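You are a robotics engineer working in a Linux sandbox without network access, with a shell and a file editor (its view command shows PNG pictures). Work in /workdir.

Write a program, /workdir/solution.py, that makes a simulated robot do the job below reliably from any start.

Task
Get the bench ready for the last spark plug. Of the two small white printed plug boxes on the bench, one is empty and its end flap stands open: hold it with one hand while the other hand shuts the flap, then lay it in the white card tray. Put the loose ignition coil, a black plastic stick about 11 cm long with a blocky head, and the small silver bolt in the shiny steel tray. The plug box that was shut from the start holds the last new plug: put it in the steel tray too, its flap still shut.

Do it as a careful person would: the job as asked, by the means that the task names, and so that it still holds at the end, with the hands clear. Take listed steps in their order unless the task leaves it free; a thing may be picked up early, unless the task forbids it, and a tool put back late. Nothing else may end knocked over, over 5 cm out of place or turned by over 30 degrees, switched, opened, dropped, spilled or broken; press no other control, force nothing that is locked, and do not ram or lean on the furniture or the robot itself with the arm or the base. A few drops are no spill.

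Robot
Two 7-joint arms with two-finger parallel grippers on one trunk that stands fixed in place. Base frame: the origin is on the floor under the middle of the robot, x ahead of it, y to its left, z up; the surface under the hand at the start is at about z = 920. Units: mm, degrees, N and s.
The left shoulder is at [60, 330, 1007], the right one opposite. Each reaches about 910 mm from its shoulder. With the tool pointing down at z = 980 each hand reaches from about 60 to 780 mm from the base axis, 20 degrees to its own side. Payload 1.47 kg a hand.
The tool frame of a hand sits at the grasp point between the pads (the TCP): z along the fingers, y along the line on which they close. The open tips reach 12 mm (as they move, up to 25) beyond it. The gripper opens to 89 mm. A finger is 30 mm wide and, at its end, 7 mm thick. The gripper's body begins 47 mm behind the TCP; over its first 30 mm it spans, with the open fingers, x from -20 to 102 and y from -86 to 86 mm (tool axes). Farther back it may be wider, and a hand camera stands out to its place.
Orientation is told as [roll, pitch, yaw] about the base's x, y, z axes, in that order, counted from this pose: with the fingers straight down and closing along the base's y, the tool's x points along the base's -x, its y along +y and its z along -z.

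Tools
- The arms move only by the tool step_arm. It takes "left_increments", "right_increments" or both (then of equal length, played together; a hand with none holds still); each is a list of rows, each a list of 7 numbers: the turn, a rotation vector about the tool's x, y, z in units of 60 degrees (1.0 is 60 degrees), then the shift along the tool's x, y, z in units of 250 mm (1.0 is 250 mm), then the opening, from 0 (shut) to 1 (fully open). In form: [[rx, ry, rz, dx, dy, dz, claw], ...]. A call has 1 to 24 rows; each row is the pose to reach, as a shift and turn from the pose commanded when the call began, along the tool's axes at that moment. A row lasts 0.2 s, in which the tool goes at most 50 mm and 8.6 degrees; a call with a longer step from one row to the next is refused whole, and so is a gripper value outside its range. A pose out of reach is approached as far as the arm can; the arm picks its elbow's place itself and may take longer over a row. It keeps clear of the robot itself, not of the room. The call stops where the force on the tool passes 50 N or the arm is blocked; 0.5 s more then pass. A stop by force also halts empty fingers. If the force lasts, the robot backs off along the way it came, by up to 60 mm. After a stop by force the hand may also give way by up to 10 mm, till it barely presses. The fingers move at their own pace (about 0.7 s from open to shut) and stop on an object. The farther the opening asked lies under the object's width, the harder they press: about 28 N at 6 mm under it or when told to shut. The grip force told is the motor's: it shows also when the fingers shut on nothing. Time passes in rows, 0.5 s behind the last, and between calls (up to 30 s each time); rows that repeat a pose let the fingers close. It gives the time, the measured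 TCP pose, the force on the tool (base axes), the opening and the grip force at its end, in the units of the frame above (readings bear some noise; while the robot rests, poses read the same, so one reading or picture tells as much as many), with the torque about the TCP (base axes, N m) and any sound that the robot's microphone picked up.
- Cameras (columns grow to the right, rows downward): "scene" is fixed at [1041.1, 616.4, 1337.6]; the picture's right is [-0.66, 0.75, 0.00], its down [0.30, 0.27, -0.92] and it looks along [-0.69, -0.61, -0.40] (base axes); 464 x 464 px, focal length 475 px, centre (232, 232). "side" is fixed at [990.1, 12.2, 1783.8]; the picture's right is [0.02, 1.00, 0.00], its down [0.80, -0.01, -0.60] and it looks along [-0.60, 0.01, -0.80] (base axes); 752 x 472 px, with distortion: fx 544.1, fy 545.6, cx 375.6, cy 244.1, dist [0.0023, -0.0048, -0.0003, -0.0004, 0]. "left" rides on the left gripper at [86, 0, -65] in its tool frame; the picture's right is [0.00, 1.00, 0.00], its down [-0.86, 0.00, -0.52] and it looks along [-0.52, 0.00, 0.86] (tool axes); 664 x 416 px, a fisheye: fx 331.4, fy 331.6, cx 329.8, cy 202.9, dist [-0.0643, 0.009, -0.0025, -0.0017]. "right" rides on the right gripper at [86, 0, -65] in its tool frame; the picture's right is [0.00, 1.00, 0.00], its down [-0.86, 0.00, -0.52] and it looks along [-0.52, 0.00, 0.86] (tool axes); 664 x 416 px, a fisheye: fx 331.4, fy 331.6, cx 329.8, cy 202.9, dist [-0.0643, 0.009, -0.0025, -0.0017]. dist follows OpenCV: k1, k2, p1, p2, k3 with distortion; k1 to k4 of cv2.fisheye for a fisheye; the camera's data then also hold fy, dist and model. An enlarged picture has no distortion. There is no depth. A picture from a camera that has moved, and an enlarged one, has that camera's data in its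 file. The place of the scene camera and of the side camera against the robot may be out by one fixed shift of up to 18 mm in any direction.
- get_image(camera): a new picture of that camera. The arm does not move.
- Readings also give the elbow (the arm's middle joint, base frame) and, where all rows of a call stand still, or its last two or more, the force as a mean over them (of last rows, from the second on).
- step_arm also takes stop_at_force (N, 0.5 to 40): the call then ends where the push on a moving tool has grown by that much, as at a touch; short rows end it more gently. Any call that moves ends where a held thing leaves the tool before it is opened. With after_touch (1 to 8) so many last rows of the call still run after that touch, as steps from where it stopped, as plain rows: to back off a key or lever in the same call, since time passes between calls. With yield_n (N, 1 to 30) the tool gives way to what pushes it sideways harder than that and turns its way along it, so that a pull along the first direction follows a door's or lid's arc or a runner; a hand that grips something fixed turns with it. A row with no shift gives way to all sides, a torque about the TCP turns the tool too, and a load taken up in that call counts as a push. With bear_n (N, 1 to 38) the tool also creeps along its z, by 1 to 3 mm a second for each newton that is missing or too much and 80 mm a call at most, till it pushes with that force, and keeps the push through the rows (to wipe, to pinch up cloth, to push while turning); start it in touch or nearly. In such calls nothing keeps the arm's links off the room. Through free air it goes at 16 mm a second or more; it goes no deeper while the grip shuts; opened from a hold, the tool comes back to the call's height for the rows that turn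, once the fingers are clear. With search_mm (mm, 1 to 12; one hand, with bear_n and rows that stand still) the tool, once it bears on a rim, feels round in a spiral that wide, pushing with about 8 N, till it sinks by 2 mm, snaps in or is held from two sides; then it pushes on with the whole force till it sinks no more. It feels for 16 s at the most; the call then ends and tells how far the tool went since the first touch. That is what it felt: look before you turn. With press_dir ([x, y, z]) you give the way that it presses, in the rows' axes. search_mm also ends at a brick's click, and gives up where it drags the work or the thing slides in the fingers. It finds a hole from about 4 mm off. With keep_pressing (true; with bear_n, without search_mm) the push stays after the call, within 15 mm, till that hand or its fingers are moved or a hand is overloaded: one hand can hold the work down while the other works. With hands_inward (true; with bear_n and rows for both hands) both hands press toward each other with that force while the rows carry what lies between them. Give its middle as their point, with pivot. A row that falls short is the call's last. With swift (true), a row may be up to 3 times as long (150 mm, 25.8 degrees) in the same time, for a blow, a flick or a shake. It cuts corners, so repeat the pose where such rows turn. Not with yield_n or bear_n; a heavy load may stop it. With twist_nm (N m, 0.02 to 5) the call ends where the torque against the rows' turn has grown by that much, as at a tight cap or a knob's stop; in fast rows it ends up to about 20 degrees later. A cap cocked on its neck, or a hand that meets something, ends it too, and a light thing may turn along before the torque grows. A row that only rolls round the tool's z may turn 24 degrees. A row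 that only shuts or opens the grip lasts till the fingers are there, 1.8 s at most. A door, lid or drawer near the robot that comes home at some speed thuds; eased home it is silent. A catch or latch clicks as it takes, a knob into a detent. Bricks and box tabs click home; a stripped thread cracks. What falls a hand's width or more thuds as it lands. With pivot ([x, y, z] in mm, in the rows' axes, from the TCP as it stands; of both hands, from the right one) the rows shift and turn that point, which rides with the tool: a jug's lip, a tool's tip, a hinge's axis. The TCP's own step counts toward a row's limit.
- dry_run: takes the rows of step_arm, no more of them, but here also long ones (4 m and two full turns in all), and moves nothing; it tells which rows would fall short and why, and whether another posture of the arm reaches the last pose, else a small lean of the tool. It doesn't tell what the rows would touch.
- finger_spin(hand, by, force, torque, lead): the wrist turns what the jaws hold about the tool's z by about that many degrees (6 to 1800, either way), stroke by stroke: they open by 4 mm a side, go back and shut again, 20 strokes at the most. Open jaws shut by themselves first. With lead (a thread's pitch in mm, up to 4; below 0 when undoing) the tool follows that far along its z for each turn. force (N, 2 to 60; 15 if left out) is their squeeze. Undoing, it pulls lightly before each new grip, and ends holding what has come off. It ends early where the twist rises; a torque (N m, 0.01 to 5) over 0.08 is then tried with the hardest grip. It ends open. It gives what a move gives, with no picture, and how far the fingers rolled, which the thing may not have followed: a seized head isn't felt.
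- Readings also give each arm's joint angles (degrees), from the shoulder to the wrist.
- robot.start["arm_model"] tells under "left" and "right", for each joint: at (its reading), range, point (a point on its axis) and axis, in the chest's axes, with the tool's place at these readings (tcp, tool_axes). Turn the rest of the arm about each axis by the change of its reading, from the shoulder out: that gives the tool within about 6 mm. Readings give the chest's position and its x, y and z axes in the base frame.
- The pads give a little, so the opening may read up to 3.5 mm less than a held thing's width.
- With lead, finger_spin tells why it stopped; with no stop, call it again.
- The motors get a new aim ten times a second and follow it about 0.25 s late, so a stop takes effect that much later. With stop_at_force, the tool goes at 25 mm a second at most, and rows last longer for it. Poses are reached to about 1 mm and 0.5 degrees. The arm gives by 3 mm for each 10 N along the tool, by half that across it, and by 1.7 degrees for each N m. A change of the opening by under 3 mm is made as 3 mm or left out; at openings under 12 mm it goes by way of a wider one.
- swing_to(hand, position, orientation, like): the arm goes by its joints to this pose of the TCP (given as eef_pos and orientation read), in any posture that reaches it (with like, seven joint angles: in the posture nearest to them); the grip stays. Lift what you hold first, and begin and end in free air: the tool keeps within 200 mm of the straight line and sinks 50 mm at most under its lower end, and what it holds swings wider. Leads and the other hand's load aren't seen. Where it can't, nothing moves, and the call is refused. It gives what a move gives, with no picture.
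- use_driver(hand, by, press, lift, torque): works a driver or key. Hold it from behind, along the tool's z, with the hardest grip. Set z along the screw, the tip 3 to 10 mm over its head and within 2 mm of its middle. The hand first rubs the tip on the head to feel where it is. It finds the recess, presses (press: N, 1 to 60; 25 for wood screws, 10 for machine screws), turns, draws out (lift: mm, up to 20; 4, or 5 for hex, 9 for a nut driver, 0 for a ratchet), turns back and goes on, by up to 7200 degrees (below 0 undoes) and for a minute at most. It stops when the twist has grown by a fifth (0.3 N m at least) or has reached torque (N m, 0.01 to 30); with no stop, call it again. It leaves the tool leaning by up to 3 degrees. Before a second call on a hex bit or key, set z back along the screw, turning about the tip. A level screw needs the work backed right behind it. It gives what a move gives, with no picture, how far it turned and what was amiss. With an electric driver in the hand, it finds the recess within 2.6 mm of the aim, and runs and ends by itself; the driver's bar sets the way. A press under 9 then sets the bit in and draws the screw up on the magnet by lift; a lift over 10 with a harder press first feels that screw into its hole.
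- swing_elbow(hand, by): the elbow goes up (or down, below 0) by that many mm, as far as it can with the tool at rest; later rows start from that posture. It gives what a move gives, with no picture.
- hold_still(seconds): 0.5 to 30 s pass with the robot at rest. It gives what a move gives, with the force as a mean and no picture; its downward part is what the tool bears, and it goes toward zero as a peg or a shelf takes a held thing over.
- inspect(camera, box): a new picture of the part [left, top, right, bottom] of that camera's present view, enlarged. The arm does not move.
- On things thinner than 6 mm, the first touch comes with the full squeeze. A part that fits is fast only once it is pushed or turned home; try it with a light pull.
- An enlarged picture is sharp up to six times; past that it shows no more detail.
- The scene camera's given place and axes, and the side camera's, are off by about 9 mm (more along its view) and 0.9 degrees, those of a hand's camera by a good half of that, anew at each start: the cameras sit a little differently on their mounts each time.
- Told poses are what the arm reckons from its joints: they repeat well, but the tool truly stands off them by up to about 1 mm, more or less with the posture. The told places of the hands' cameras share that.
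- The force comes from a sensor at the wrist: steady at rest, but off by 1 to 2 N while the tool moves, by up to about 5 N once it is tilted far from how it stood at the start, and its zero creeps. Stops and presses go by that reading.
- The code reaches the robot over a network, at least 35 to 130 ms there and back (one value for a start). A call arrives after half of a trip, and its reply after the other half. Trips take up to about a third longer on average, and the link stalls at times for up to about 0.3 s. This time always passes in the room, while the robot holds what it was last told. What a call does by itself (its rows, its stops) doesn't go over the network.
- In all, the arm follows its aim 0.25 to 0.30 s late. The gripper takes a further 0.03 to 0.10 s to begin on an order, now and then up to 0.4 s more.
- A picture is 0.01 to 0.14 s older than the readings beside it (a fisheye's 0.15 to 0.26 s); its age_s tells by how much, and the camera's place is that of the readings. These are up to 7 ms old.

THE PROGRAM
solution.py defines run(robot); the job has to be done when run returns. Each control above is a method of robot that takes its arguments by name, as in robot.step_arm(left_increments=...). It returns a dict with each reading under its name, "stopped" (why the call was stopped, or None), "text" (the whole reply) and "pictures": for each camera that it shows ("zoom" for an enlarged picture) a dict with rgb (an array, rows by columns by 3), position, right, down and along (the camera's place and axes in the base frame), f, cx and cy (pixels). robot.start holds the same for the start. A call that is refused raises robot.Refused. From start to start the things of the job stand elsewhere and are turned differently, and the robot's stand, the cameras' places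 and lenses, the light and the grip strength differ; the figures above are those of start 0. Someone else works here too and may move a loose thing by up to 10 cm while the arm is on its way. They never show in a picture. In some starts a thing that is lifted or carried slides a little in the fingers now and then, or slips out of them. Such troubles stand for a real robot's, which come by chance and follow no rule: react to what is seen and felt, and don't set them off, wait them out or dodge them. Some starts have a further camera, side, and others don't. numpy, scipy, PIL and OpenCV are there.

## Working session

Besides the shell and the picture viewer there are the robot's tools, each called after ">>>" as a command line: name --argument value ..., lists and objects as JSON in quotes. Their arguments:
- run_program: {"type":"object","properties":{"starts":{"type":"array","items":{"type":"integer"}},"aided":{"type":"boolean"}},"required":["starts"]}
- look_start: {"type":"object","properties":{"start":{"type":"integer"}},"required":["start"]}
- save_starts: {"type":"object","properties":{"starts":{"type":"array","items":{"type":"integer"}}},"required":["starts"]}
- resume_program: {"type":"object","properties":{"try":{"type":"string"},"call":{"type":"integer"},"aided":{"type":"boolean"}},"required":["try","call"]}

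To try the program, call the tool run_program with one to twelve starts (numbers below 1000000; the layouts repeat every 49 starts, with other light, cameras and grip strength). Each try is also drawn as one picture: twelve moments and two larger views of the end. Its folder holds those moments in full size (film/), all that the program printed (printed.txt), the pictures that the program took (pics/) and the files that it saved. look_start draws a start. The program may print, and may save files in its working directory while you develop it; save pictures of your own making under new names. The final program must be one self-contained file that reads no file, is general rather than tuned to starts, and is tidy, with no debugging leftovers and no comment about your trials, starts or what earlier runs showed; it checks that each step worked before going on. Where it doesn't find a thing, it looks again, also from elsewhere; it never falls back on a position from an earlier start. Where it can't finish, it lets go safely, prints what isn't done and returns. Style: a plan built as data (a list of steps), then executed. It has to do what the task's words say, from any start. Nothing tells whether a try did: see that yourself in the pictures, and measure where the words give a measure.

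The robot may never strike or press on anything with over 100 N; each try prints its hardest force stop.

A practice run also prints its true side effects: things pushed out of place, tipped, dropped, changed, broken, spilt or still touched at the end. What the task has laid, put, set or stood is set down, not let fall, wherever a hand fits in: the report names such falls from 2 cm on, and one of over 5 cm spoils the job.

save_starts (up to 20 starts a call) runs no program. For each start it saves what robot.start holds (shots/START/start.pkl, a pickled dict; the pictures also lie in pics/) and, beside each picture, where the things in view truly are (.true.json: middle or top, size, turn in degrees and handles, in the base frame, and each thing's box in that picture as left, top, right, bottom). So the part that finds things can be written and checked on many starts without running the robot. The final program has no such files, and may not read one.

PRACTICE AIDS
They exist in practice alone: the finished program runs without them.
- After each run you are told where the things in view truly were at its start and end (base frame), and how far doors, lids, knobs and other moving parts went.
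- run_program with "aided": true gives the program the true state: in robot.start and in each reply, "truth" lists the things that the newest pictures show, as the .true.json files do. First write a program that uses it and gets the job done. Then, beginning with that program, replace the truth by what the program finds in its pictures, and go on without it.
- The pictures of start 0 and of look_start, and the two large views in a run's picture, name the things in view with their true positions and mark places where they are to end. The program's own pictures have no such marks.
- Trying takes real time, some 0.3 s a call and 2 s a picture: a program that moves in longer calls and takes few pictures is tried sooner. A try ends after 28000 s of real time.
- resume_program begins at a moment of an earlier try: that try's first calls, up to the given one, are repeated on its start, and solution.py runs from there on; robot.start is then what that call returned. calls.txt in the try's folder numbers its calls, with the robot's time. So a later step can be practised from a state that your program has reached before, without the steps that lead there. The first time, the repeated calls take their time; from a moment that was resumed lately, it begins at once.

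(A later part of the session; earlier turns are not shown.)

```bash
cd /workdir && cat src/20_shapes.py src/30_find.py
```

```text
# ---------------------------------------------------------------- what the things look like

EDGE_TONE = np.float32([0.15, 0.3])


def ramp(values, start, end):
    return np.clip((values - start) / (end - start), 0, 1)


def plain(tone):
    """White, grey or black, as opposed to wood and to strong colours."""
    return ramp(tone[..., 0], 0.07, 0.2) * ramp(tone[..., 0], 1.2, 0.9)


def paper(tone):
    return ramp(tone[..., 0], 0.07, 0.2) * ramp(tone[..., 1], -0.35, 0.15)


def black(tone):
    return plain(tone + np.float32([0.07, 0])) * ramp(tone[..., 1], -0.1, -0.5)


def clutter(tone):
    """Anything but bare wood, which turns warmer in the shade."""
    cool, light = tone[..., 0], tone[..., 1]
    return np.maximum.reduce([ramp(cool, 0.13, 0.27), ramp(cool - 0.3 * light, -0.15, -0.27),
                              ramp(light, -0.9, -1.3) * ramp(cool, -0.15, 0.05)])


def edge(start, end, faces, radius=0.0, spacing=4.0):
    """Samples of an edge: place, direction, the normals of its two faces, and a radius if it is round."""
    start, end = np.array(start, float), np.array(end, float)
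    count = max(int(np.linalg.norm(end - start) / spacing), 1)
    return [np.r_[start + (end - start) * (k + 0.5) / count, unit(end - start), *faces, radius] for k in range(count)]


def cuboid_edges(xs, ys, zs, spacing=4.0):
    spans, samples = (xs, ys, zs), []
    for along, first, second in product(range(3), (0, 1), (0, 1)):
        a, b = (along + 1) % 3, (along + 2) % 3
        ends = np.zeros((2, 3))
        ends[:, along], ends[:, a], ends[:, b] = spans[along], spans[a][first], spans[b][second]
        samples += edge(*ends, (np.eye(3)[a] * (2 * first - 1), np.eye(3)[b] * (2 * second - 1)), 0, spacing)
    return samples


def rod_edges(start, end, radius, spacing=4.0):
    return [sample for side in (Y, -Y) for sample in edge(start * X, end * X, (side, 0 * side), radius, spacing)]


def rim_edges(outline, z):
    samples = []
    for start, end in zip(outline, np.roll(outline, -1, 0)):
        along = np.r_[end - start, 0]
        samples += edge(np.r_[start, z], np.r_[end, z], (Z, unit(np.cross(along, Z))), spacing=6.0)
    return samples


def rounded(half_length, half_width, radius):
    """The outline of a rectangle with round corners, anticlockwise."""
    angles = np.radians([quarter + step for quarter in range(0, 360, 90) for step in (0.1, 30, 60, 89.9)])
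    ways = np.c_[np.cos(angles), np.sin(angles)]
    return np.sign(ways) * (half_length - radius, half_width - radius) + radius * ways


def mirrored_outline(upper):
    """The outline of a thing that is alike on both sides, from the points of one side, tip first."""
    upper = np.array(upper, float)
    return np.r_[upper, upper[::-1] * (1, -1)]


@dataclass(eq=False)
class Shape:
    """What a thing looks like as it lies.

    Its frame is `rest` above what it lies on and `top` under its highest part; the outline shows best at `level`.
    `marks` are pairs of points of which the first is bluer. A sighting counts from the merit `least` on, and
    `wary` weighs the signs that the outline is only part of something larger.
    """
    rest: float
    top: float
    level: float
    outline: np.ndarray
    colour: callable
    edges: list
    least: float
    wary: float
    marks: tuple = ()
    two_ended: bool = True

    def __post_init__(self):
        self.edges = np.array(self.edges)
        self.reach = np.linalg.norm(self.outline, axis=1).max()
        self.length = np.ptp(self.outline[:, 0])
        self.middle = frame((self.outline[:, 0].min() + self.length / 2) * X)
        self.margin = min(9.0, 0.4 * self.reach)
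        self.small = self.reach < 30
        surround = 18.0 if self.small else self.margin
        spots = block((-1, 1), (-1, 1), (0, 0), 0.035) * (self.reach + surround) + Z * self.level
        depth = self.depth(spots)
        self.inner = spots[depth > 0.2 * self.margin]
        ring = spots[(depth < -0.3 * self.margin) & (depth > -surround)]
        beyond = block((0.3 * self.margin, min(0.7 * self.reach, 24)), (-1, 1), (0, 0), 1) * (1, 0.5 * self.margin, 1)
        self.around = [ring[ring[:, 1] > 0], ring[ring[:, 1] < 0],
                       (self.outline[:, 0].max(), 0, self.level) + beyond,
                       (self.outline[:, 0].min(), 0, self.level) - beyond]
        rim = np.concatenate([np.linspace(a, b, int(np.linalg.norm(b - a) / 6) + 1, endpoint=False)
                              for a, b in zip(self.outline, np.roll(self.outline, -1, 0))])
        self.body = np.concatenate([np.c_[rim, np.full(len(rim), z)] for z in (-self.rest, self.top)])

    def depth(self, points):
        """How far inside the outline points lie, seen from above; negative outside."""
        start, run = self.outline, np.roll(self.outline, -1, 0) - self.outline
        offset = np.asarray(points)[..., None, :2] - start
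        along = np.clip((offset * run).sum(-1) / (run * run).sum(-1), 0, 1)
        distance = np.linalg.norm(offset - along[..., None] * run, axis=-1).min(-1)
        crossing = (offset[..., 1] < 0) != (offset[..., 1] < run[:, 1])
        side = (offset[..., 0] * run[:, 1] - offset[..., 1] * run[:, 0]) * run[:, 1] < 0
        return np.where((crossing & side).sum(-1) % 2, distance, -distance)


BOX_WIDTH = 25
HINGE = np.array([51.0, 0.0, 12.5])
FLAP_LENGTH = 25.0
FLAP_OPEN = 130.0


def on_flap(angle, along, across=0.0):
    """A point of the flap in the box's frame; the flap hangs from the hinge at 0 and is level at 90."""
    return HINGE + along * np.array([np.sin(np.radians(angle)), 0, -np.cos(np.radians(angle))]) + across * Y


def flap_edges(angle):
    corners = [on_flap(angle, along, across) for along, across in
               ((2, -12.5), (FLAP_LENGTH, -12.5), (FLAP_LENGTH, 12.5), (2, 12.5))]
    return [sample for a, b in zip(corners, corners[1:]) for sample in edge(a, b, (Z, 0 * Z), spacing=2.5)]


def flap_face(angle):
    return np.array([on_flap(angle, along, across) for along, across in product((10, 14, 18, 22), (-9, -3, 3, 9))])


def box_shape(flap=None):
    """A plug box with a green band at its far end and a blue digit by its flap, which is shut or at an angle."""
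    band = block((-48.5, -42), (-9, 9), (12.5, 12.5), 6.5)
    digit = block((44.5, 44.5), (-8, 9), (12.5, 12.5), 3.5)
    marks = np.r_[band, digit], np.r_[block((-38, -37.5), (-9, 9), (12.5, 12.5), 6.5), digit - 8 * X]
    edges = cuboid_edges((-50, 50.5), (-12.5, 12.5), (-12.5, 12.5)) + edge((-40, -12, 12.5), (-40, 12, 12.5), (Z, Z))
    end = 50.5 if flap is None else on_flap(flap, FLAP_LENGTH)[0]
    shape = Shape(12.5, 12.5, 12.5, mirrored_outline([(end, 12.5), (-50, 12.5)]), paper,
                  edges + ([] if flap is None else flap_edges(flap)), 0.44, 0.4, marks)
    if flap is not None:
        shape.body = np.r_[shape.body, [on_flap(flap, FLAP_LENGTH, y) for y in (-12.5, 12.5)]]
    return shape


def coil_shape(side):
    """The coil, whose mounting tab sticks out to one side (1 or -1) of its head."""
    plain_side = [(54, 10.5), (-17, 10.5), (-17, 15), (-43, 15), (-43, 5), (-54, 5)]
    tab_side = plain_side[:3] + [(-31, 15), (-31, 33), (-38, 33), (-38, 15)] + plain_side[3:]
    outline = np.r_[np.array(tab_side) * (1, side), np.array(plain_side[::-1]) * (1, -side)]
    edges = (cuboid_edges((-43, -17), (-15, 15), (-12, 12)) + rod_edges(-12, 52, 10.7, 3.0)
             + cuboid_edges((-53, -46), (-5, 5), (-4, 4)) + edge((55, -7, 0), (55, 7, 0), (X, 0 * X), spacing=2.0))
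    tab = block((-36, -33), (22 * side, 30 * side), (2, 2), 3)
    return Shape(12.0, 13.0, 2.0, outline, black, edges, 0.58, 0.6, (tab, tab * (1, -1, 1)))


BOXES = SHUT_BOX, OPEN_BOX = box_shape(), box_shape(FLAP_OPEN)
COILS = coil_shape(1), coil_shape(-1)
BOLT = Shape(4.5, 7.0, 0.0, mirrored_outline([(13.5, 3), (-7, 3), (-7, 5.5), (-14.5, 4.5)]), plain,
             rod_edges(-6, 13, 3.0, 2.0) + rod_edges(-14, -10, 4.5, 1.3) + rod_edges(-9, -7.5, 5.9, 0.7)
             + edge((13.8, -2, 0), (13.8, 2, 0), (X, 0 * X), spacing=1.0)
             + edge((-14.7, -3, 0), (-14.7, 3, 0), (-X, 0 * X), spacing=1.5), 0.42, 1.2)
CARD_TRAY = Shape(0.0, 30.0, 30.0, rounded(70, 45, 1), plain, cuboid_edges((-70, 70), (-45, 45), (0, 30), 7.0),
                  0.36, 0.3, two_ended=False)
STEEL_TRAY = Shape(0.0, 25.0, 24.5, rounded(74.5, 54.5, 16), plain,
                   rim_edges(rounded(74.5, 54.5, 16), 24.5) + rim_edges(rounded(72, 52, 13.5), 24.5),
                   0.48, 0.2, two_ended=False)


# ---------------------------------------------------------------- finding things

@dataclass
class Sighting:
    """A shape fitted to pictures, and how well each kind of evidence bears it out (0 to 1)."""
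    shape: Shape
    pose: np.ndarray
    edges: float
    seen: float
    marks: float
    inner: float
    around: float

    @property
    def match(self):
        return self.edges + 0.25 * self.marks

    @property
    def merit(self):
        return self.match - 0.5 * (1 - self.inner) - self.shape.wary * self.around

    @property
    def in_view(self):
        return self.seen > (0.7 if self.shape.small else 0.25)

    @property
    def sure(self):
        return self.in_view and self.merit >= self.shape.least

    @property
    def fair(self):
        """Whether it would be sure but for what lies close by or hides part of it."""
        return self.seen > 0.3 and self.merit + 0.8 * self.shape.wary * self.around >= self.shape.least


def best_views(views, point, count=4):
    """The views that show the most detail at a point."""
    near = np.r_[[point], point + 25 * X[None], point - 25 * X[None], point + 25 * Y[None], point - 25 * Y[None]]
    merit = [view.detail(point) * view.shows(near).mean() ** 2 for view in views]
    return [views[k] for k in np.argsort(merit)[::-1][:count] if merit[k] > 0.15 * max(merit)]


def edge_pairs(edges, eye, spread):
    """Points just to either side of the edges that can be seen from a place, with a weight for each pair."""
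    place, along, first, second, radius = np.split(edges, [3, 6, 9, 12], axis=1)
    ray = unit(eye - place)
    across = unit(np.cross(along, ray))
    across *= np.where(((first + second) * across).sum(1, keepdims=True) < 0, -1, 1)
    facing = ((first * ray).sum(1) > 0.05).astype(int) + ((second * ray).sum(1) > 0.05)
    weight = np.where(second.any(1), np.choose(facing, (0, 1, 0.6)), 1)
    middle, shown = place + radius * across, weight > 0
    return (middle - spread * across)[shown], (middle + spread * across)[shown], weight[shown]


def tones_at(view, poses, points):
    """The tones at points of a thing for each of its possible poses, and whether the view shows them."""
    pixels = view.pixels(points @ poses[:, :3, :3].transpose(0, 2, 1) + poses[:, None, :3, 3])
    return sample(view.tone, pixels), sample(view.clear, pixels) > 0.99


def edge_evidence(edges, views, poses, spread):
    """For each pose, how clearly the edges show; and the share of them that is in view."""
    total, shown, possible = np.zeros(len(poses)), np.zeros(len(poses)), 1e-9
    middle = poses[len(poses) // 2]
    for view in views:
        grain = np.linalg.norm(view.eye - middle[:3, 3]) / view.focal[0]
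        inner, outer, weight = edge_pairs(edges, placed(inverse(middle), view.eye), max(spread, 1.3 * grain))
        (a, shows_a), (b, shows_b) = tones_at(view, poses, inner), tones_at(view, poses, outer)
        contrast = (((a - b) / EDGE_TONE) ** 2).sum(-1) ** 0.75
        weight = weight / grain
        total += (shows_a * shows_b * contrast / (1 + contrast)) @ weight
        shown += (shows_a * shows_b) @ weight
        possible += weight.sum()
    return total / np.maximum(shown, 0.35 * possible), shown / possible


def mark_evidence(shape, views, poses):
    """For each pose, how clearly the shape's print shows where it should."""
    if not shape.marks or not views:
        return np.zeros(len(poses))
    values = []
    for view in views:
        (ink, shows_ink), (blank, shows_blank) = (tones_at(view, poses, points) for points in shape.marks)
        values.append((np.tanh((ink[..., 0] - blank[..., 0]) / 0.35) * shows_ink * shows_blank).mean(1))
    return np.mean(values, 0)


def colour_evidence(colour, views, pose, points):
    """The share of a thing's points that show a colour."""
    total, weight = 0.0, 1e-9
    for view in views:
        tone, shows = tones_at(view, pose[None], points)
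        total += (colour(tone) * shows).sum() * view.detail(pose[:3, 3])
        weight += max(shows.sum(), 0.3 * len(points)) * view.detail(pose[:3, 3])
    return total / weight


def surround_evidence(shape, views, pose):
    """How much there is but wood beyond a shape's outline, at its ends or along its sides; the unseen counts a bit."""
    beside = [view.without(placed(pose, shape.body), 1.0) for view in views]
    shares = [colour_evidence(clutter, beside, pose, points)
              + 0.3 * (1 - np.any([view.shows(placed(pose, points)) for view in views], 0).mean())
              for points in shape.around]
    return np.sqrt(np.mean(np.square(shares)))


def run_on_evidence(shape, views, pose):
    """How clearly a shape's edges run on beyond one of its ends, as those of a shaft or a tray's wall do."""
    beyond = np.array([pose @ frame(side * shape.length * X) for side in (1, -1)])
    return edge_evidence(shape.edges, views, beyond, 1.2)[0].max() ** 2


def variations(pose, freedoms, spans, counts):
    """Poses on a grid around one; freedoms 0 to 2 are shifts along its axes, 3 to 5 turns about them."""
    steps = np.zeros((int(np.prod(counts)), 6))
    steps[:, freedoms] = list(product(*(np.linspace(-s, s, n) if n > 1 else [0] for s, n in zip(spans, counts))))
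    moves = np.tile(np.eye(4), (len(steps), 1, 1))
    moves[:, :3, :3], moves[:, :3, 3] = Rotation.from_rotvec(steps[:, 3:], degrees=True).as_matrix(), steps[:, :3]
    return pose @ moves


LEVEL_FREEDOMS, HELD_FREEDOMS = [0, 1, 5], [0, 2, 4]


def fit(shape, views, pose, spans=(8, 6, 8), freedoms=LEVEL_FREEDOMS, on_wood=True):
    """Moves a shape from a rough pose to where it fits the views best."""
    spans = np.array(spans, float)
    counts = 2 * np.clip(np.ceil(spans / (2, 2, 3)), 2, 7).astype(int) + 1
    for _ in range(4):
        poses = variations(pose, freedoms, spans, counts)
        steps = 2 * spans / (counts - 1)
        merit = edge_evidence(shape.edges, views, poses, steps[:2].max())[0]
        merit += 0.25 * mark_evidence(shape, views, poses) - 0.001 * np.linalg.norm(poses - pose, axis=(1, 2))
        pose = poses[np.argmax(merit)]
        spans, counts = steps * 0.9, np.array([5, 5, 5])
    return judge(shape, views, pose, on_wood)


def judge(shape, views, pose, on_wood=True):
    edges, seen = edge_evidence(shape.edges, views, pose[None], 1.2)
    return Sighting(shape, pose, edges[0], seen[0], mark_evidence(shape, views, pose[None])[0],
                    colour_evidence(shape.colour, views, pose, shape.inner),
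                    run_on_evidence(shape, views, pose) + (surround_evidence(shape, views, pose) if on_wood else 0))


def overview(views, sheet, z, colour):
    """All views merged on a level plane: a colour's share, and edges as vectors of twice their direction."""
    total = np.zeros((sheet.rows, sheet.columns, 3), np.float32)
    weights = np.full((sheet.rows, sheet.columns, 1), 1e-4, np.float32)
    for view in views:
        tone, valid = view.flat(sheet, z, blurred(view.tone, 0.8))
        dy, dx = np.gradient(tone / EDGE_TONE * (2.5 / sheet.cell), axis=(0, 1))
        xx, yy, xy = (dx * dx).sum(-1), (dy * dy).sum(-1), (dx * dy).sum(-1)
        weight = (valid * view.detail(sheet.points(z)) ** 2)[..., None].astype(np.float32)
        total += weight * np.dstack([colour(tone), (xx - yy) / (1 + xx + yy), 2 * xy / (1 + xx + yy)])
        weights += weight
    return total / weights


def template(shape, yaw, cell):
    """What a shape that is turned by yaw looks like in an overview."""
    size = 2 * int((shape.reach + shape.margin) / cell + 2) + 1
    outline = shape.outline @ turn(Z, yaw)[:2, :2].T / cell + size // 2
    corners = np.round(16 * outline).astype(np.int32)
    body = cv2.fillPoly(np.zeros((size, size), np.uint8), [corners], 1, shift=4)
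    ring = (cv2.distanceTransform(1 - body, cv2.DIST_L2, 3) * cell < shape.margin) & (body == 0)
    lines = np.zeros((size, size, 3), np.float32)
    for start, end in zip(corners, np.roll(corners, -1, 0)):
        double = 2 * np.radians(heading(end - start))
        cv2.line(lines, start.tolist(), end.tolist(), (1.0, -np.cos(double), -np.sin(double)), 1, shift=4)
    lines /= lines[..., 0].sum()
    lines[..., 0] = 0.7 * (body / body.sum() - ring / ring.sum())
    return lines


def likely_poses(shape, views, sheet, floor, count):
    """The rough poses at which an overview looks most like the shape, each with its score."""
    layers = cv2.split(overview(views, sheet, floor + shape.rest + shape.level, shape.colour))
    yaws = np.arange(0, 360 if shape.two_ended else 180, 15 if shape.small else 7.5)
    best, best_yaw = np.full(layers[0].shape, -1, np.float32), np.zeros(layers[0].shape)
    for yaw in yaws:
        kernels = cv2.split(template(shape, yaw, sheet.cell))
        score = sum(cv2.filter2D(a, -1, b, borderType=cv2.BORDER_CONSTANT) for a, b in zip(layers, kernels))
        best_yaw[score > best] = yaw
        best = np.maximum(best, score)
    for _ in range(count):
        _, score, _, (column, row) = cv2.minMaxLoc(best)
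        if score < 0.3:
            break
        pose = lying(*sheet.point(column, row, floor + shape.rest), best_yaw[row, column])
        yield score, pose
        outline = sheet.cells(placed(pose, np.c_[shape.outline, 0 * shape.outline[:, 0]])).astype(np.int32)
        cv2.fillPoly(best, [outline], -1)
        cv2.polylines(best, [outline], True, -1, int(8 / sheet.cell))


def search(shapes, views, sheet, count, allowed, floor=BENCH):
    """Sightings on a sheet of a thing that has one of these shapes, the best first."""
    first, on_wood, candidates, sightings = shapes[0], floor == BENCH, [], []
    for score, pose in likely_poses(first, views, sheet, floor, int(count * (300 / first.reach))):
        near = best_views(views, pose[:3, 3])
        if near and allowed(pose):
            candidates.append((score - first.wary * judge(first, near, pose, on_wood).around, pose, near))
    turns, spans = (0, 180) if first.two_ended else (0,), (22, 5, 7) if first in BOXES else (8, 6, 8)
    for _, pose, near in sorted(candidates, key=lambda candidate: -candidate[0])[:count]:
        fits = [fit(shape, near, pose @ first.middle @ lying(0, 0, 0, yaw) @ inverse(shape.middle), spans,
                    on_wood=on_wood) for shape, yaw in product(shapes, turns)]
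        sightings.append(max(fits, key=lambda sighting: sighting.merit))
    return sorted(sightings, key=lambda sighting: -sighting.merit)


def flap_evidence(views, pose, angles=(FLAP_OPEN,)):
    """How clearly a box's flap shows at the likeliest of these angles."""
    views = [view.without(placed(pose, SHUT_BOX.body), 0.5) for view in views]
    return max(np.sqrt(edge_evidence(np.array(flap_edges(angle)), views, pose[None], 1.5)[0][0]
                       * colour_evidence(plain, views, pose, flap_face(angle))) for angle in angles)


def mouth_evidence(view, pose):
    """How clearly a box's flap end shows as a hole, much darker than the card of its top."""
    end, top = block((50.5, 50.5), (-7, 7), (-7, 7)), block((10, 48), (-10, 10), (12.5, 12.5))
    end, top = (tones_at(view, pose[None], points)[0][..., 1] for points in (end, top))
    return ramp(np.percentile(top, 75) - np.median(end), 0.8, 2.0)


def shine_evidence(views, pose):
    """How widely the lightness within a tray spreads: steel mirrors both the lamps and the dark of the room."""
    spreads = []
    for view in views:
        tone, shows = tones_at(view, pose[None], CARD_TRAY.inner)
        if shows.mean() > 0.2:
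            spreads.append(np.ptp(np.percentile(tone[shows][:, 1], (5, 90))))
    return np.mean(spreads or 0.0)


def true_shape(sighting, views):
    """Tells apart things of much the same outline: the boxes by the flap, the trays by the shine."""
    views = best_views(views, sighting.pose[:3, 3])
    if sighting.shape in BOXES:
        return OPEN_BOX if flap_evidence(views, sighting.pose) > 0.5 else SHUT_BOX
    if sighting.shape is STEEL_TRAY and shine_evidence(views, sighting.pose) < 0.62:
        return CARD_TRAY
    return sighting.shape


def bench_outline(views):
    """The outline of the wooden top, in cells of the work area."""
    wood = overview(views, WORK_AREA, BENCH, lambda tone: 1 - clutter(tone))[..., 0] > 0.5
    wood = cv2.morphologyEx(wood.astype(np.uint8), cv2.MORPH_OPEN, np.ones((11, 11), np.uint8))
    patches = cv2.findContours(wood, cv2.RETR_EXTERNAL, cv2.CHAIN_APPROX_SIMPLE)[0]
    if not patches:
        raise Trouble("the bench's top is not to be seen")
    return cv2.convexHull(max(patches, key=cv2.contourArea))


SPECK_AREA = 70.0


@dataclass
class Room:
    """How far each cell of a sheet lies from the nearest thing in the way; negative within it."""
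    sheet: Sheet
    distances: np.ndarray

    @classmethod
    def seen(cls, views, sheet):
        layers = overview(views, sheet, BENCH + 10, clutter)
        taken = ((layers[..., 0] > 0.5) | (np.linalg.norm(layers[..., 1:], axis=-1) > 0.15)).astype(np.uint8)
        taken = cv2.morphologyEx(taken, cv2.MORPH_CLOSE, np.ones((int(12 / sheet.cell) | 1,) * 2, np.uint8))
        taken = cv2.morphologyEx(taken, cv2.MORPH_OPEN, np.ones((3, 3), np.uint8))
        _, patches, sizes, _ = cv2.connectedComponentsWithStats(taken)
        taken *= sizes[patches, cv2.CC_STAT_AREA] * sheet.cell ** 2 > SPECK_AREA
        outside, inside = (np.minimum(cv2.distanceTransform(m, cv2.DIST_L2, 5), 99) for m in (1 - taken, taken))
        return cls(sheet, (outside - inside) * sheet.cell)

    def at(self, points):
        return sample(self.distances.astype(np.float32), self.sheet.cells(points))
```

```bash
cd /workdir && cat src/50_plan.py src/70_run.py
```

```text
# ---------------------------------------------------------------- choosing grasps and places

TIP_CLEARANCE = 2.0
RELEASE_PLAY = 6.0
TALLEST = BENCH + 33
TRAY_FLOOR = 3.5


@dataclass(eq=False)
class Thing:
    """Something of the job, and what is known of it.

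    It is `width` wide at its `holds` (places along it, the best first) and is gripped with the opening `squeeze`.
    In a tray, the point `anchor` on its axis is best put at `berth` (x, y and yaw), or at a mirror image of that.
    `detour` is the cost of laying it on the bench to take it anew. A tray's floor ends `wall` inside its outline.
    `fell_at` is where it last left the fingers, unless it was set down. `misses` counts the grips that failed,
    `draws` the times that it was drawn clear of something.
    """
    name: str
    shapes: tuple
    width: float = 0.0
    squeeze: float = 0.0
    holds: tuple = ()
    anchor: float = 0.0
    berth: tuple = (0.0, 0.0, 0.0)
    detour: float = 13.0
    wall: float = 0.0
    shape: Shape = None
    pose: np.ndarray = None
    confirmed: bool = False
    fell_at: np.ndarray = None
    misses: int = 0
    draws: int = 0
    contents: list = field(default_factory=list)

    def depth(self, points):
        """How far inside its outline points of the base frame lie."""
        return self.shape.depth(placed(inverse(self.pose), points))

    @property
    def body(self):
        return placed(self.pose, self.shape.body)

    def floor_room(self, points, *ignored):
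        """How far points lie from a tray's walls and from the things in it."""
        return np.min([self.depth(points) - self.wall]
                      + [-thing.depth(points) for thing in self.contents if thing not in ignored], 0)

    def has_room_for(self, thing):
        """Whether a thing over this tray's floor can lie there, rather than on the rim or on another large thing."""
        small = [content for content in self.contents if content.shape.small]
        return thing.shape.small or self.floor_room(thing.body, thing, *small).min() > -6


@dataclass(eq=False)
class Grasp:
    """A way to take a thing. Lean stays in the hold; roll and skew only serve to get at the thing."""
    thing: Thing
    along: float
    flip: float
    lean: float
    roll: float
    skew: float
    play: float
    arm: Arm = None

    @property
    def opening(self):
        skew = np.radians(abs(self.skew))
        return round((self.thing.width + 30 * np.sin(skew)) / np.cos(skew) + self.play)

    def pose(self, gap):
        """The tool's pose at an opening: pointing at the hold, with the finger tips just clear of the ground."""
        axes = self.thing.pose[:3, :3] @ turn(Z, self.skew) @ turn(X, self.roll) @ facing(self.flip, self.lean)
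        lowest = (hand_points(gap)[hand_points(gap)[:, 2] > 0] @ axes[2]).min()
        back = (TIP_CLEARANCE - self.thing.shape.rest - lowest) / axes[2, 2]
        return frame(placed(self.thing.pose, self.along * X) + back * axes[:, 2], axes)

    def held(self):
        """The thing's pose in the tool frame, once the fingers have squared it up."""
        hold = placed(inverse(self.pose(self.thing.width)), placed(self.thing.pose, self.along * X))
        return frame(hold, facing(self.flip, self.lean).T) @ frame(-self.along * X)

    def hover(self):
        return hovering(self.pose(self.opening), self.opening)

    def awkwardness(self):
        """A cost for all that departs from the plainest grasp; a slant counts for more once a grip has failed."""
        slant = (0.15 * abs(self.lean) + 0.3 * abs(self.roll) + 0.012 * self.roll ** 2) * (1 + self.thing.misses)
        return 1.5 * self.thing.holds.index(self.along) + slant + 0.25 * abs(self.skew) + 0.6 * (16 - self.play)

    def crowding(self, room):
        """A cost for how near the hand comes to other things, to the bench and to wider parts of this thing."""
        thing = self.thing
        hand = placed(self.pose(self.opening), hand_points(self.opening))
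        shut = placed(inverse(self.held()), hand_points(thing.width))
        if hand[:, 2].min() < BENCH or thing.shape.depth(shut[shut[:, 2] < thing.shape.top]).max() > 1.5:
            return np.inf
        body = placed(self.pose(thing.width) @ self.held(), thing.shape.body) if self.skew else hand[:0]
        return 3.0 * max(6 - room.at(np.r_[hand[hand[:, 2] < TALLEST], body]).min(), 0)


def best_grasp(arms, thing, room, onward):
    """The grasp that costs least, together with what `onward` asks for going on from its hold."""
    rolls = (0, 8, -8) if thing.shape.small else (0, 8, -8, 16, -16, 24, -24)
    options = [Grasp(thing, *choice) for choice in product(
        thing.holds, (0, 180), (0, 10, 20, 30, -10), rolls, (0, 20, -20, 40, -40), (16, 9))]
    best, least, onward_costs = None, np.inf, {}
    for grasp in sorted(options, key=Grasp.awkwardness):
        if grasp.awkwardness() >= least:
            break
        crowding = None
        for arm in arms:
            grasp.arm = arm
            hover, hold = grasp.hover(), (arm, grasp.along, grasp.flip, grasp.lean)
            if arm.overreach(hover) > 0 or grasp.awkwardness() + onward_costs.get(hold, 0) >= least:
                continue
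            if hold not in onward_costs:
                onward_costs[hold] = min(onward(arm, grasp.held()), thing.detour + 0.05 * abs(grasp.along))
            crowding = grasp.crowding(room) if crowding is None else crowding
            way = difference(arm.pose, hover)
            cost = (grasp.awkwardness() + onward_costs[hold] + crowding + min(0.1 * way, 2) + 0.003 * way
                    + 6 * arm.dazzled)
            if cost < least and (cost := cost + arm.strain(hover)) < least:
                best, least = copy(grasp), cost
    if best is None:
        raise Trouble(f"no hand can take the {thing.name} where it lies")
    return best


def way_out(thing, room):
    """The shift along the ground that brings a thing into the freest room."""
    def freedom(shift):
        return (np.mean([np.minimum(room.at(thing.body + share * shift), 20) for share in (0.5, 1, 1)])
                - 0.02 * np.linalg.norm(shift))

    return max((length * turn(Z, yaw)[:, 0] for length, yaw in product((20, 35, 50, 65), range(0, 360, 15))),
               key=freedom)


class Site:
    """The places at which a thing could be laid on a floor, each with a cost, and the room around them."""

    def __init__(self, thing, floor, room, spots, yaws, dislike, wanted):
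        self.thing, self.floor, self.room, self.wanted = thing, floor, room, wanted
        self.choices = []
        for yaw in yaws:
            turned = lying(0, 0, thing.shape.rest, yaw)
            costs = dislike(spots, yaw) + self.crowding(spots, placed(turned, thing.shape.body[::2]))
            kept = np.argsort(costs)[:300]
            self.choices.append((turned, spots[kept], costs[kept]))
        self.least = min(costs[0] for _, _, costs in self.choices)

    @classmethod
    def in_tray(cls, thing, tray):
        """Things go to their berths, mirrored so as to match the first thing that was put in."""
        sheet = Sheet.around((0, 0), tray.shape.reach + 40, 1.5)
        points = sheet.points(0.0)
        room = Room(sheet, tray.floor_room(placed(tray.pose, points), thing))
        mirrors = list(product((1, -1), (1, -1)))
        for first in tray.contents[:1]:
            mirrors = [np.sign(placed(inverse(tray.pose) @ first.pose, first.anchor * X)[:2] * first.berth[:2])]

        def dislike(spots, yaw):
            anchors = (spots + thing.anchor * turn(Z, yaw)[:, 0])[:, None, :2]
            return (0.5 * np.linalg.norm(anchors - np.multiply(mirrors, thing.berth[:2]), axis=-1).min(1)
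                    + 5 * abs(np.sin(np.radians(yaw - thing.berth[2]))))

        spots = points.reshape(-1, 3)
        return cls(thing, shifted(tray.pose, TRAY_FLOOR * Z), room, spots[tray.shape.depth(spots) > 12],
                   range(0, 360, 90), dislike, 5.0)

    @classmethod
    def on_bench(cls, thing, room, giver, taker, shunned):
        """Free places that both arms reach with ease, near the giver's hand and with the thing's end to the taker."""
        spots = block((300, 650), (-500, 500), (0, 0), 12)
        for arm in (giver, taker):
            spots = spots[np.abs(np.linalg.norm((spots - arm.shoulder)[:, :2], axis=1) - 450) < 170]
        for pose in shunned:
            spots = spots[np.linalg.norm((spots - pose[:3, 3])[:, :2], axis=1) > 80]

        def dislike(spots, yaw):
            return (0.01 * np.linalg.norm((spots - giver.pose[:3, 3])[:, :2], axis=1)
                    + 2 * (1 + taker.outward(spots) @ turn(Z, yaw)[:, 0]))

        return cls(thing, frame(BENCH * Z), room, spots, range(0, 360, 30), dislike, 22.0)

    def crowding(self, spots, points, allowance=0.0):
        shortfall = np.maximum(self.wanted - allowance - self.room.at(spots[:, None] + points).min(1), 0)
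        return (5 * shortfall + 4 * shortfall ** 2) / self.wanted ** 1.5 * 2

    def best(self, arm, held):
        """The cost and the tool's pose of the best place for an arm that holds the thing this way."""
        gap, options = self.thing.width, []
        for turned, spots, costs in self.choices:
            hand = placed(turned @ inverse(held), hand_points(gap))
            low = hand[hand[:, 2] < max(TALLEST - BENCH, hand[:, 2].min() + 5)]
            costs = costs - self.least + self.crowding(spots, low, 2.0)
            options.append((costs.min(), self.floor @ shifted(turned, spots[costs.argmin()]) @ inverse(held)))
        best, least = None, np.inf
        for cost, pose in sorted(options, key=lambda option: option[0]):
            hover = hovering(pose, gap, sagging(held, self.thing.shape), Z)
            cost += min(0.03 * angle_between(arm.pose, hover), 1.5) if arm.load else 0
            if cost < least and (cost := cost + 2 * arm.strain(hover)) < least:
                best, least = pose, cost
        return least, best


def flap_work_pose(arm, held):
    """Where an arm holds a box for the other hand to shut its flap: midway, with the flap end raised a little."""
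    pose = lying(470, 35 * arm.side, 0, -90 * arm.side) @ frame(axes=turn(Y, -15)) @ inverse(held)
    return hovering(pose, BOX_WIDTH, sagging(held, SHUT_BOX), Z)


def frees_flap(held):
    """Whether a hold keeps the hand and its camera well away from a box's flap end."""
    hand = placed(inverse(held), hand_points(BOX_WIDTH))
    return held[0, 0] < 0 and (hand[:, 0] - 0.3 * hand[:, 2]).max() < 24


def finger_edge_at(point, yaw=0.0, lean=-30.0):
    """The pose, in a box's frame, that has the edge of the shut finger tips at a point."""
    return frame(point, facing(yaw, lean)) @ frame((15, 0, -tip_reach(0)))


def flap_watch_pose(holder):
    """Where, in a held box's frame, the other hand's camera sees the flap end from the side."""
    return finger_edge_at(HINGE + (40, 20 * holder.side, 45), 60 * holder.side, -20)


def clear_flap_work_pose(holder, pusher, room):
    """The holder's pose for the flap, shifted to over bare bench as far as both arms allow; None if they do not."""
    midway, shifts = flap_work_pose(holder, holder.held), block((-60, 120), (-180, 180), (0, 0), 20)
    clearances = room.at(shifts[:, None] + placed(midway @ holder.held, OPEN_BOX.body)).min(1)
    for shift in shifts[np.argsort(np.maximum(40 - clearances, 0) + 0.1 * np.linalg.norm(shifts, axis=1))]:
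        work = shifted(midway, shift)
        pushes = [work @ holder.held @ pose for pose in (flap_watch_pose(holder), finger_edge_at(HINGE - 20 * Z))]
        if holder.posture(work) is not None and all(pusher.strain(pose) < 4 for pose in pushes):
            return work
    return None


# ---------------------------------------------------------------- the plan

@dataclass(frozen=True)
class Step:
    """A skill, the goal that it is to reach, and the things that both concern."""
    words: str
    skill: callable
    goal: callable
    names: tuple = ()

    def things(self, job):
        return [job.bench.things[name] for name in self.names]

    def is_done(self, job):
        return self.goal(job, *self.things(job))

    def attempt(self, job):
        try:
            job.recover(*self.things(job))
            if not self.is_done(job):
                self.skill(job, *self.things(job))
        except (Trouble, ValueError, LookupError, cv2.error) as trouble:
            print(f"Trying to {self.words}: {trouble}.")


PLAN = [
    Step("look over the bench", Job.survey, Job.has_surveyed),
    Step("shut the flap of the empty box", Job.shut_flap, Job.flap_is_shut, ("empty box", "card tray")),
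    Step("lay the empty box in the card tray", Job.put, Job.lies_in, ("empty box", "card tray")),
    Step("put the coil in the steel tray", Job.put, Job.lies_in, ("coil", "steel tray")),
    Step("put the bolt in the steel tray", Job.put, Job.lies_in, ("bolt", "steel tray")),
    Step("put the full box in the steel tray", Job.put, Job.lies_in, ("full box", "steel tray")),
    Step("look into the trays once more", Job.review, Job.has_reviewed, ("steel tray", "card tray")),
    Step("take the hands clear", Job.clear_hands, Job.hands_are_clear),
]
ATTEMPTS = 12


def run(robot):
    """Always works at the first step whose goal is not reached, so a step that comes undone is done again."""
    job, attempts = Job(robot), Counter()
    while step := next((step for step in PLAN if attempts[step] < ATTEMPTS and not step.is_done(job)), None):
        attempts[step] += 1
        step.attempt(job)
    undone = [step.words for step in PLAN if not step.is_done(job)]
    print("Not done: " + "; ".join(undone) + "." if undone else "The bench is ready.")
```

```bash
cd /workdir && python3 - <<'E'
import cv2, numpy as np, glob
d='runs/026_start20417/pics/'
names=['044_right','048_right','060_right','064_right','070_left','076_left','079_left','091_right','099_right','106_left','108_left','111_left']
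ims=[]
for n in names:
    im=cv2.imread(d+n+'.png'); cv2.putText(im,n,(4,16),0,.55,(0,255,255),2); ims.append(im)
m=np.vstack([np.hstack(ims[k:k+3]) for k in range(0,12,3)])
cv2.imwrite('/tmp/m.png',m)
E
```

```text
(no output)
```

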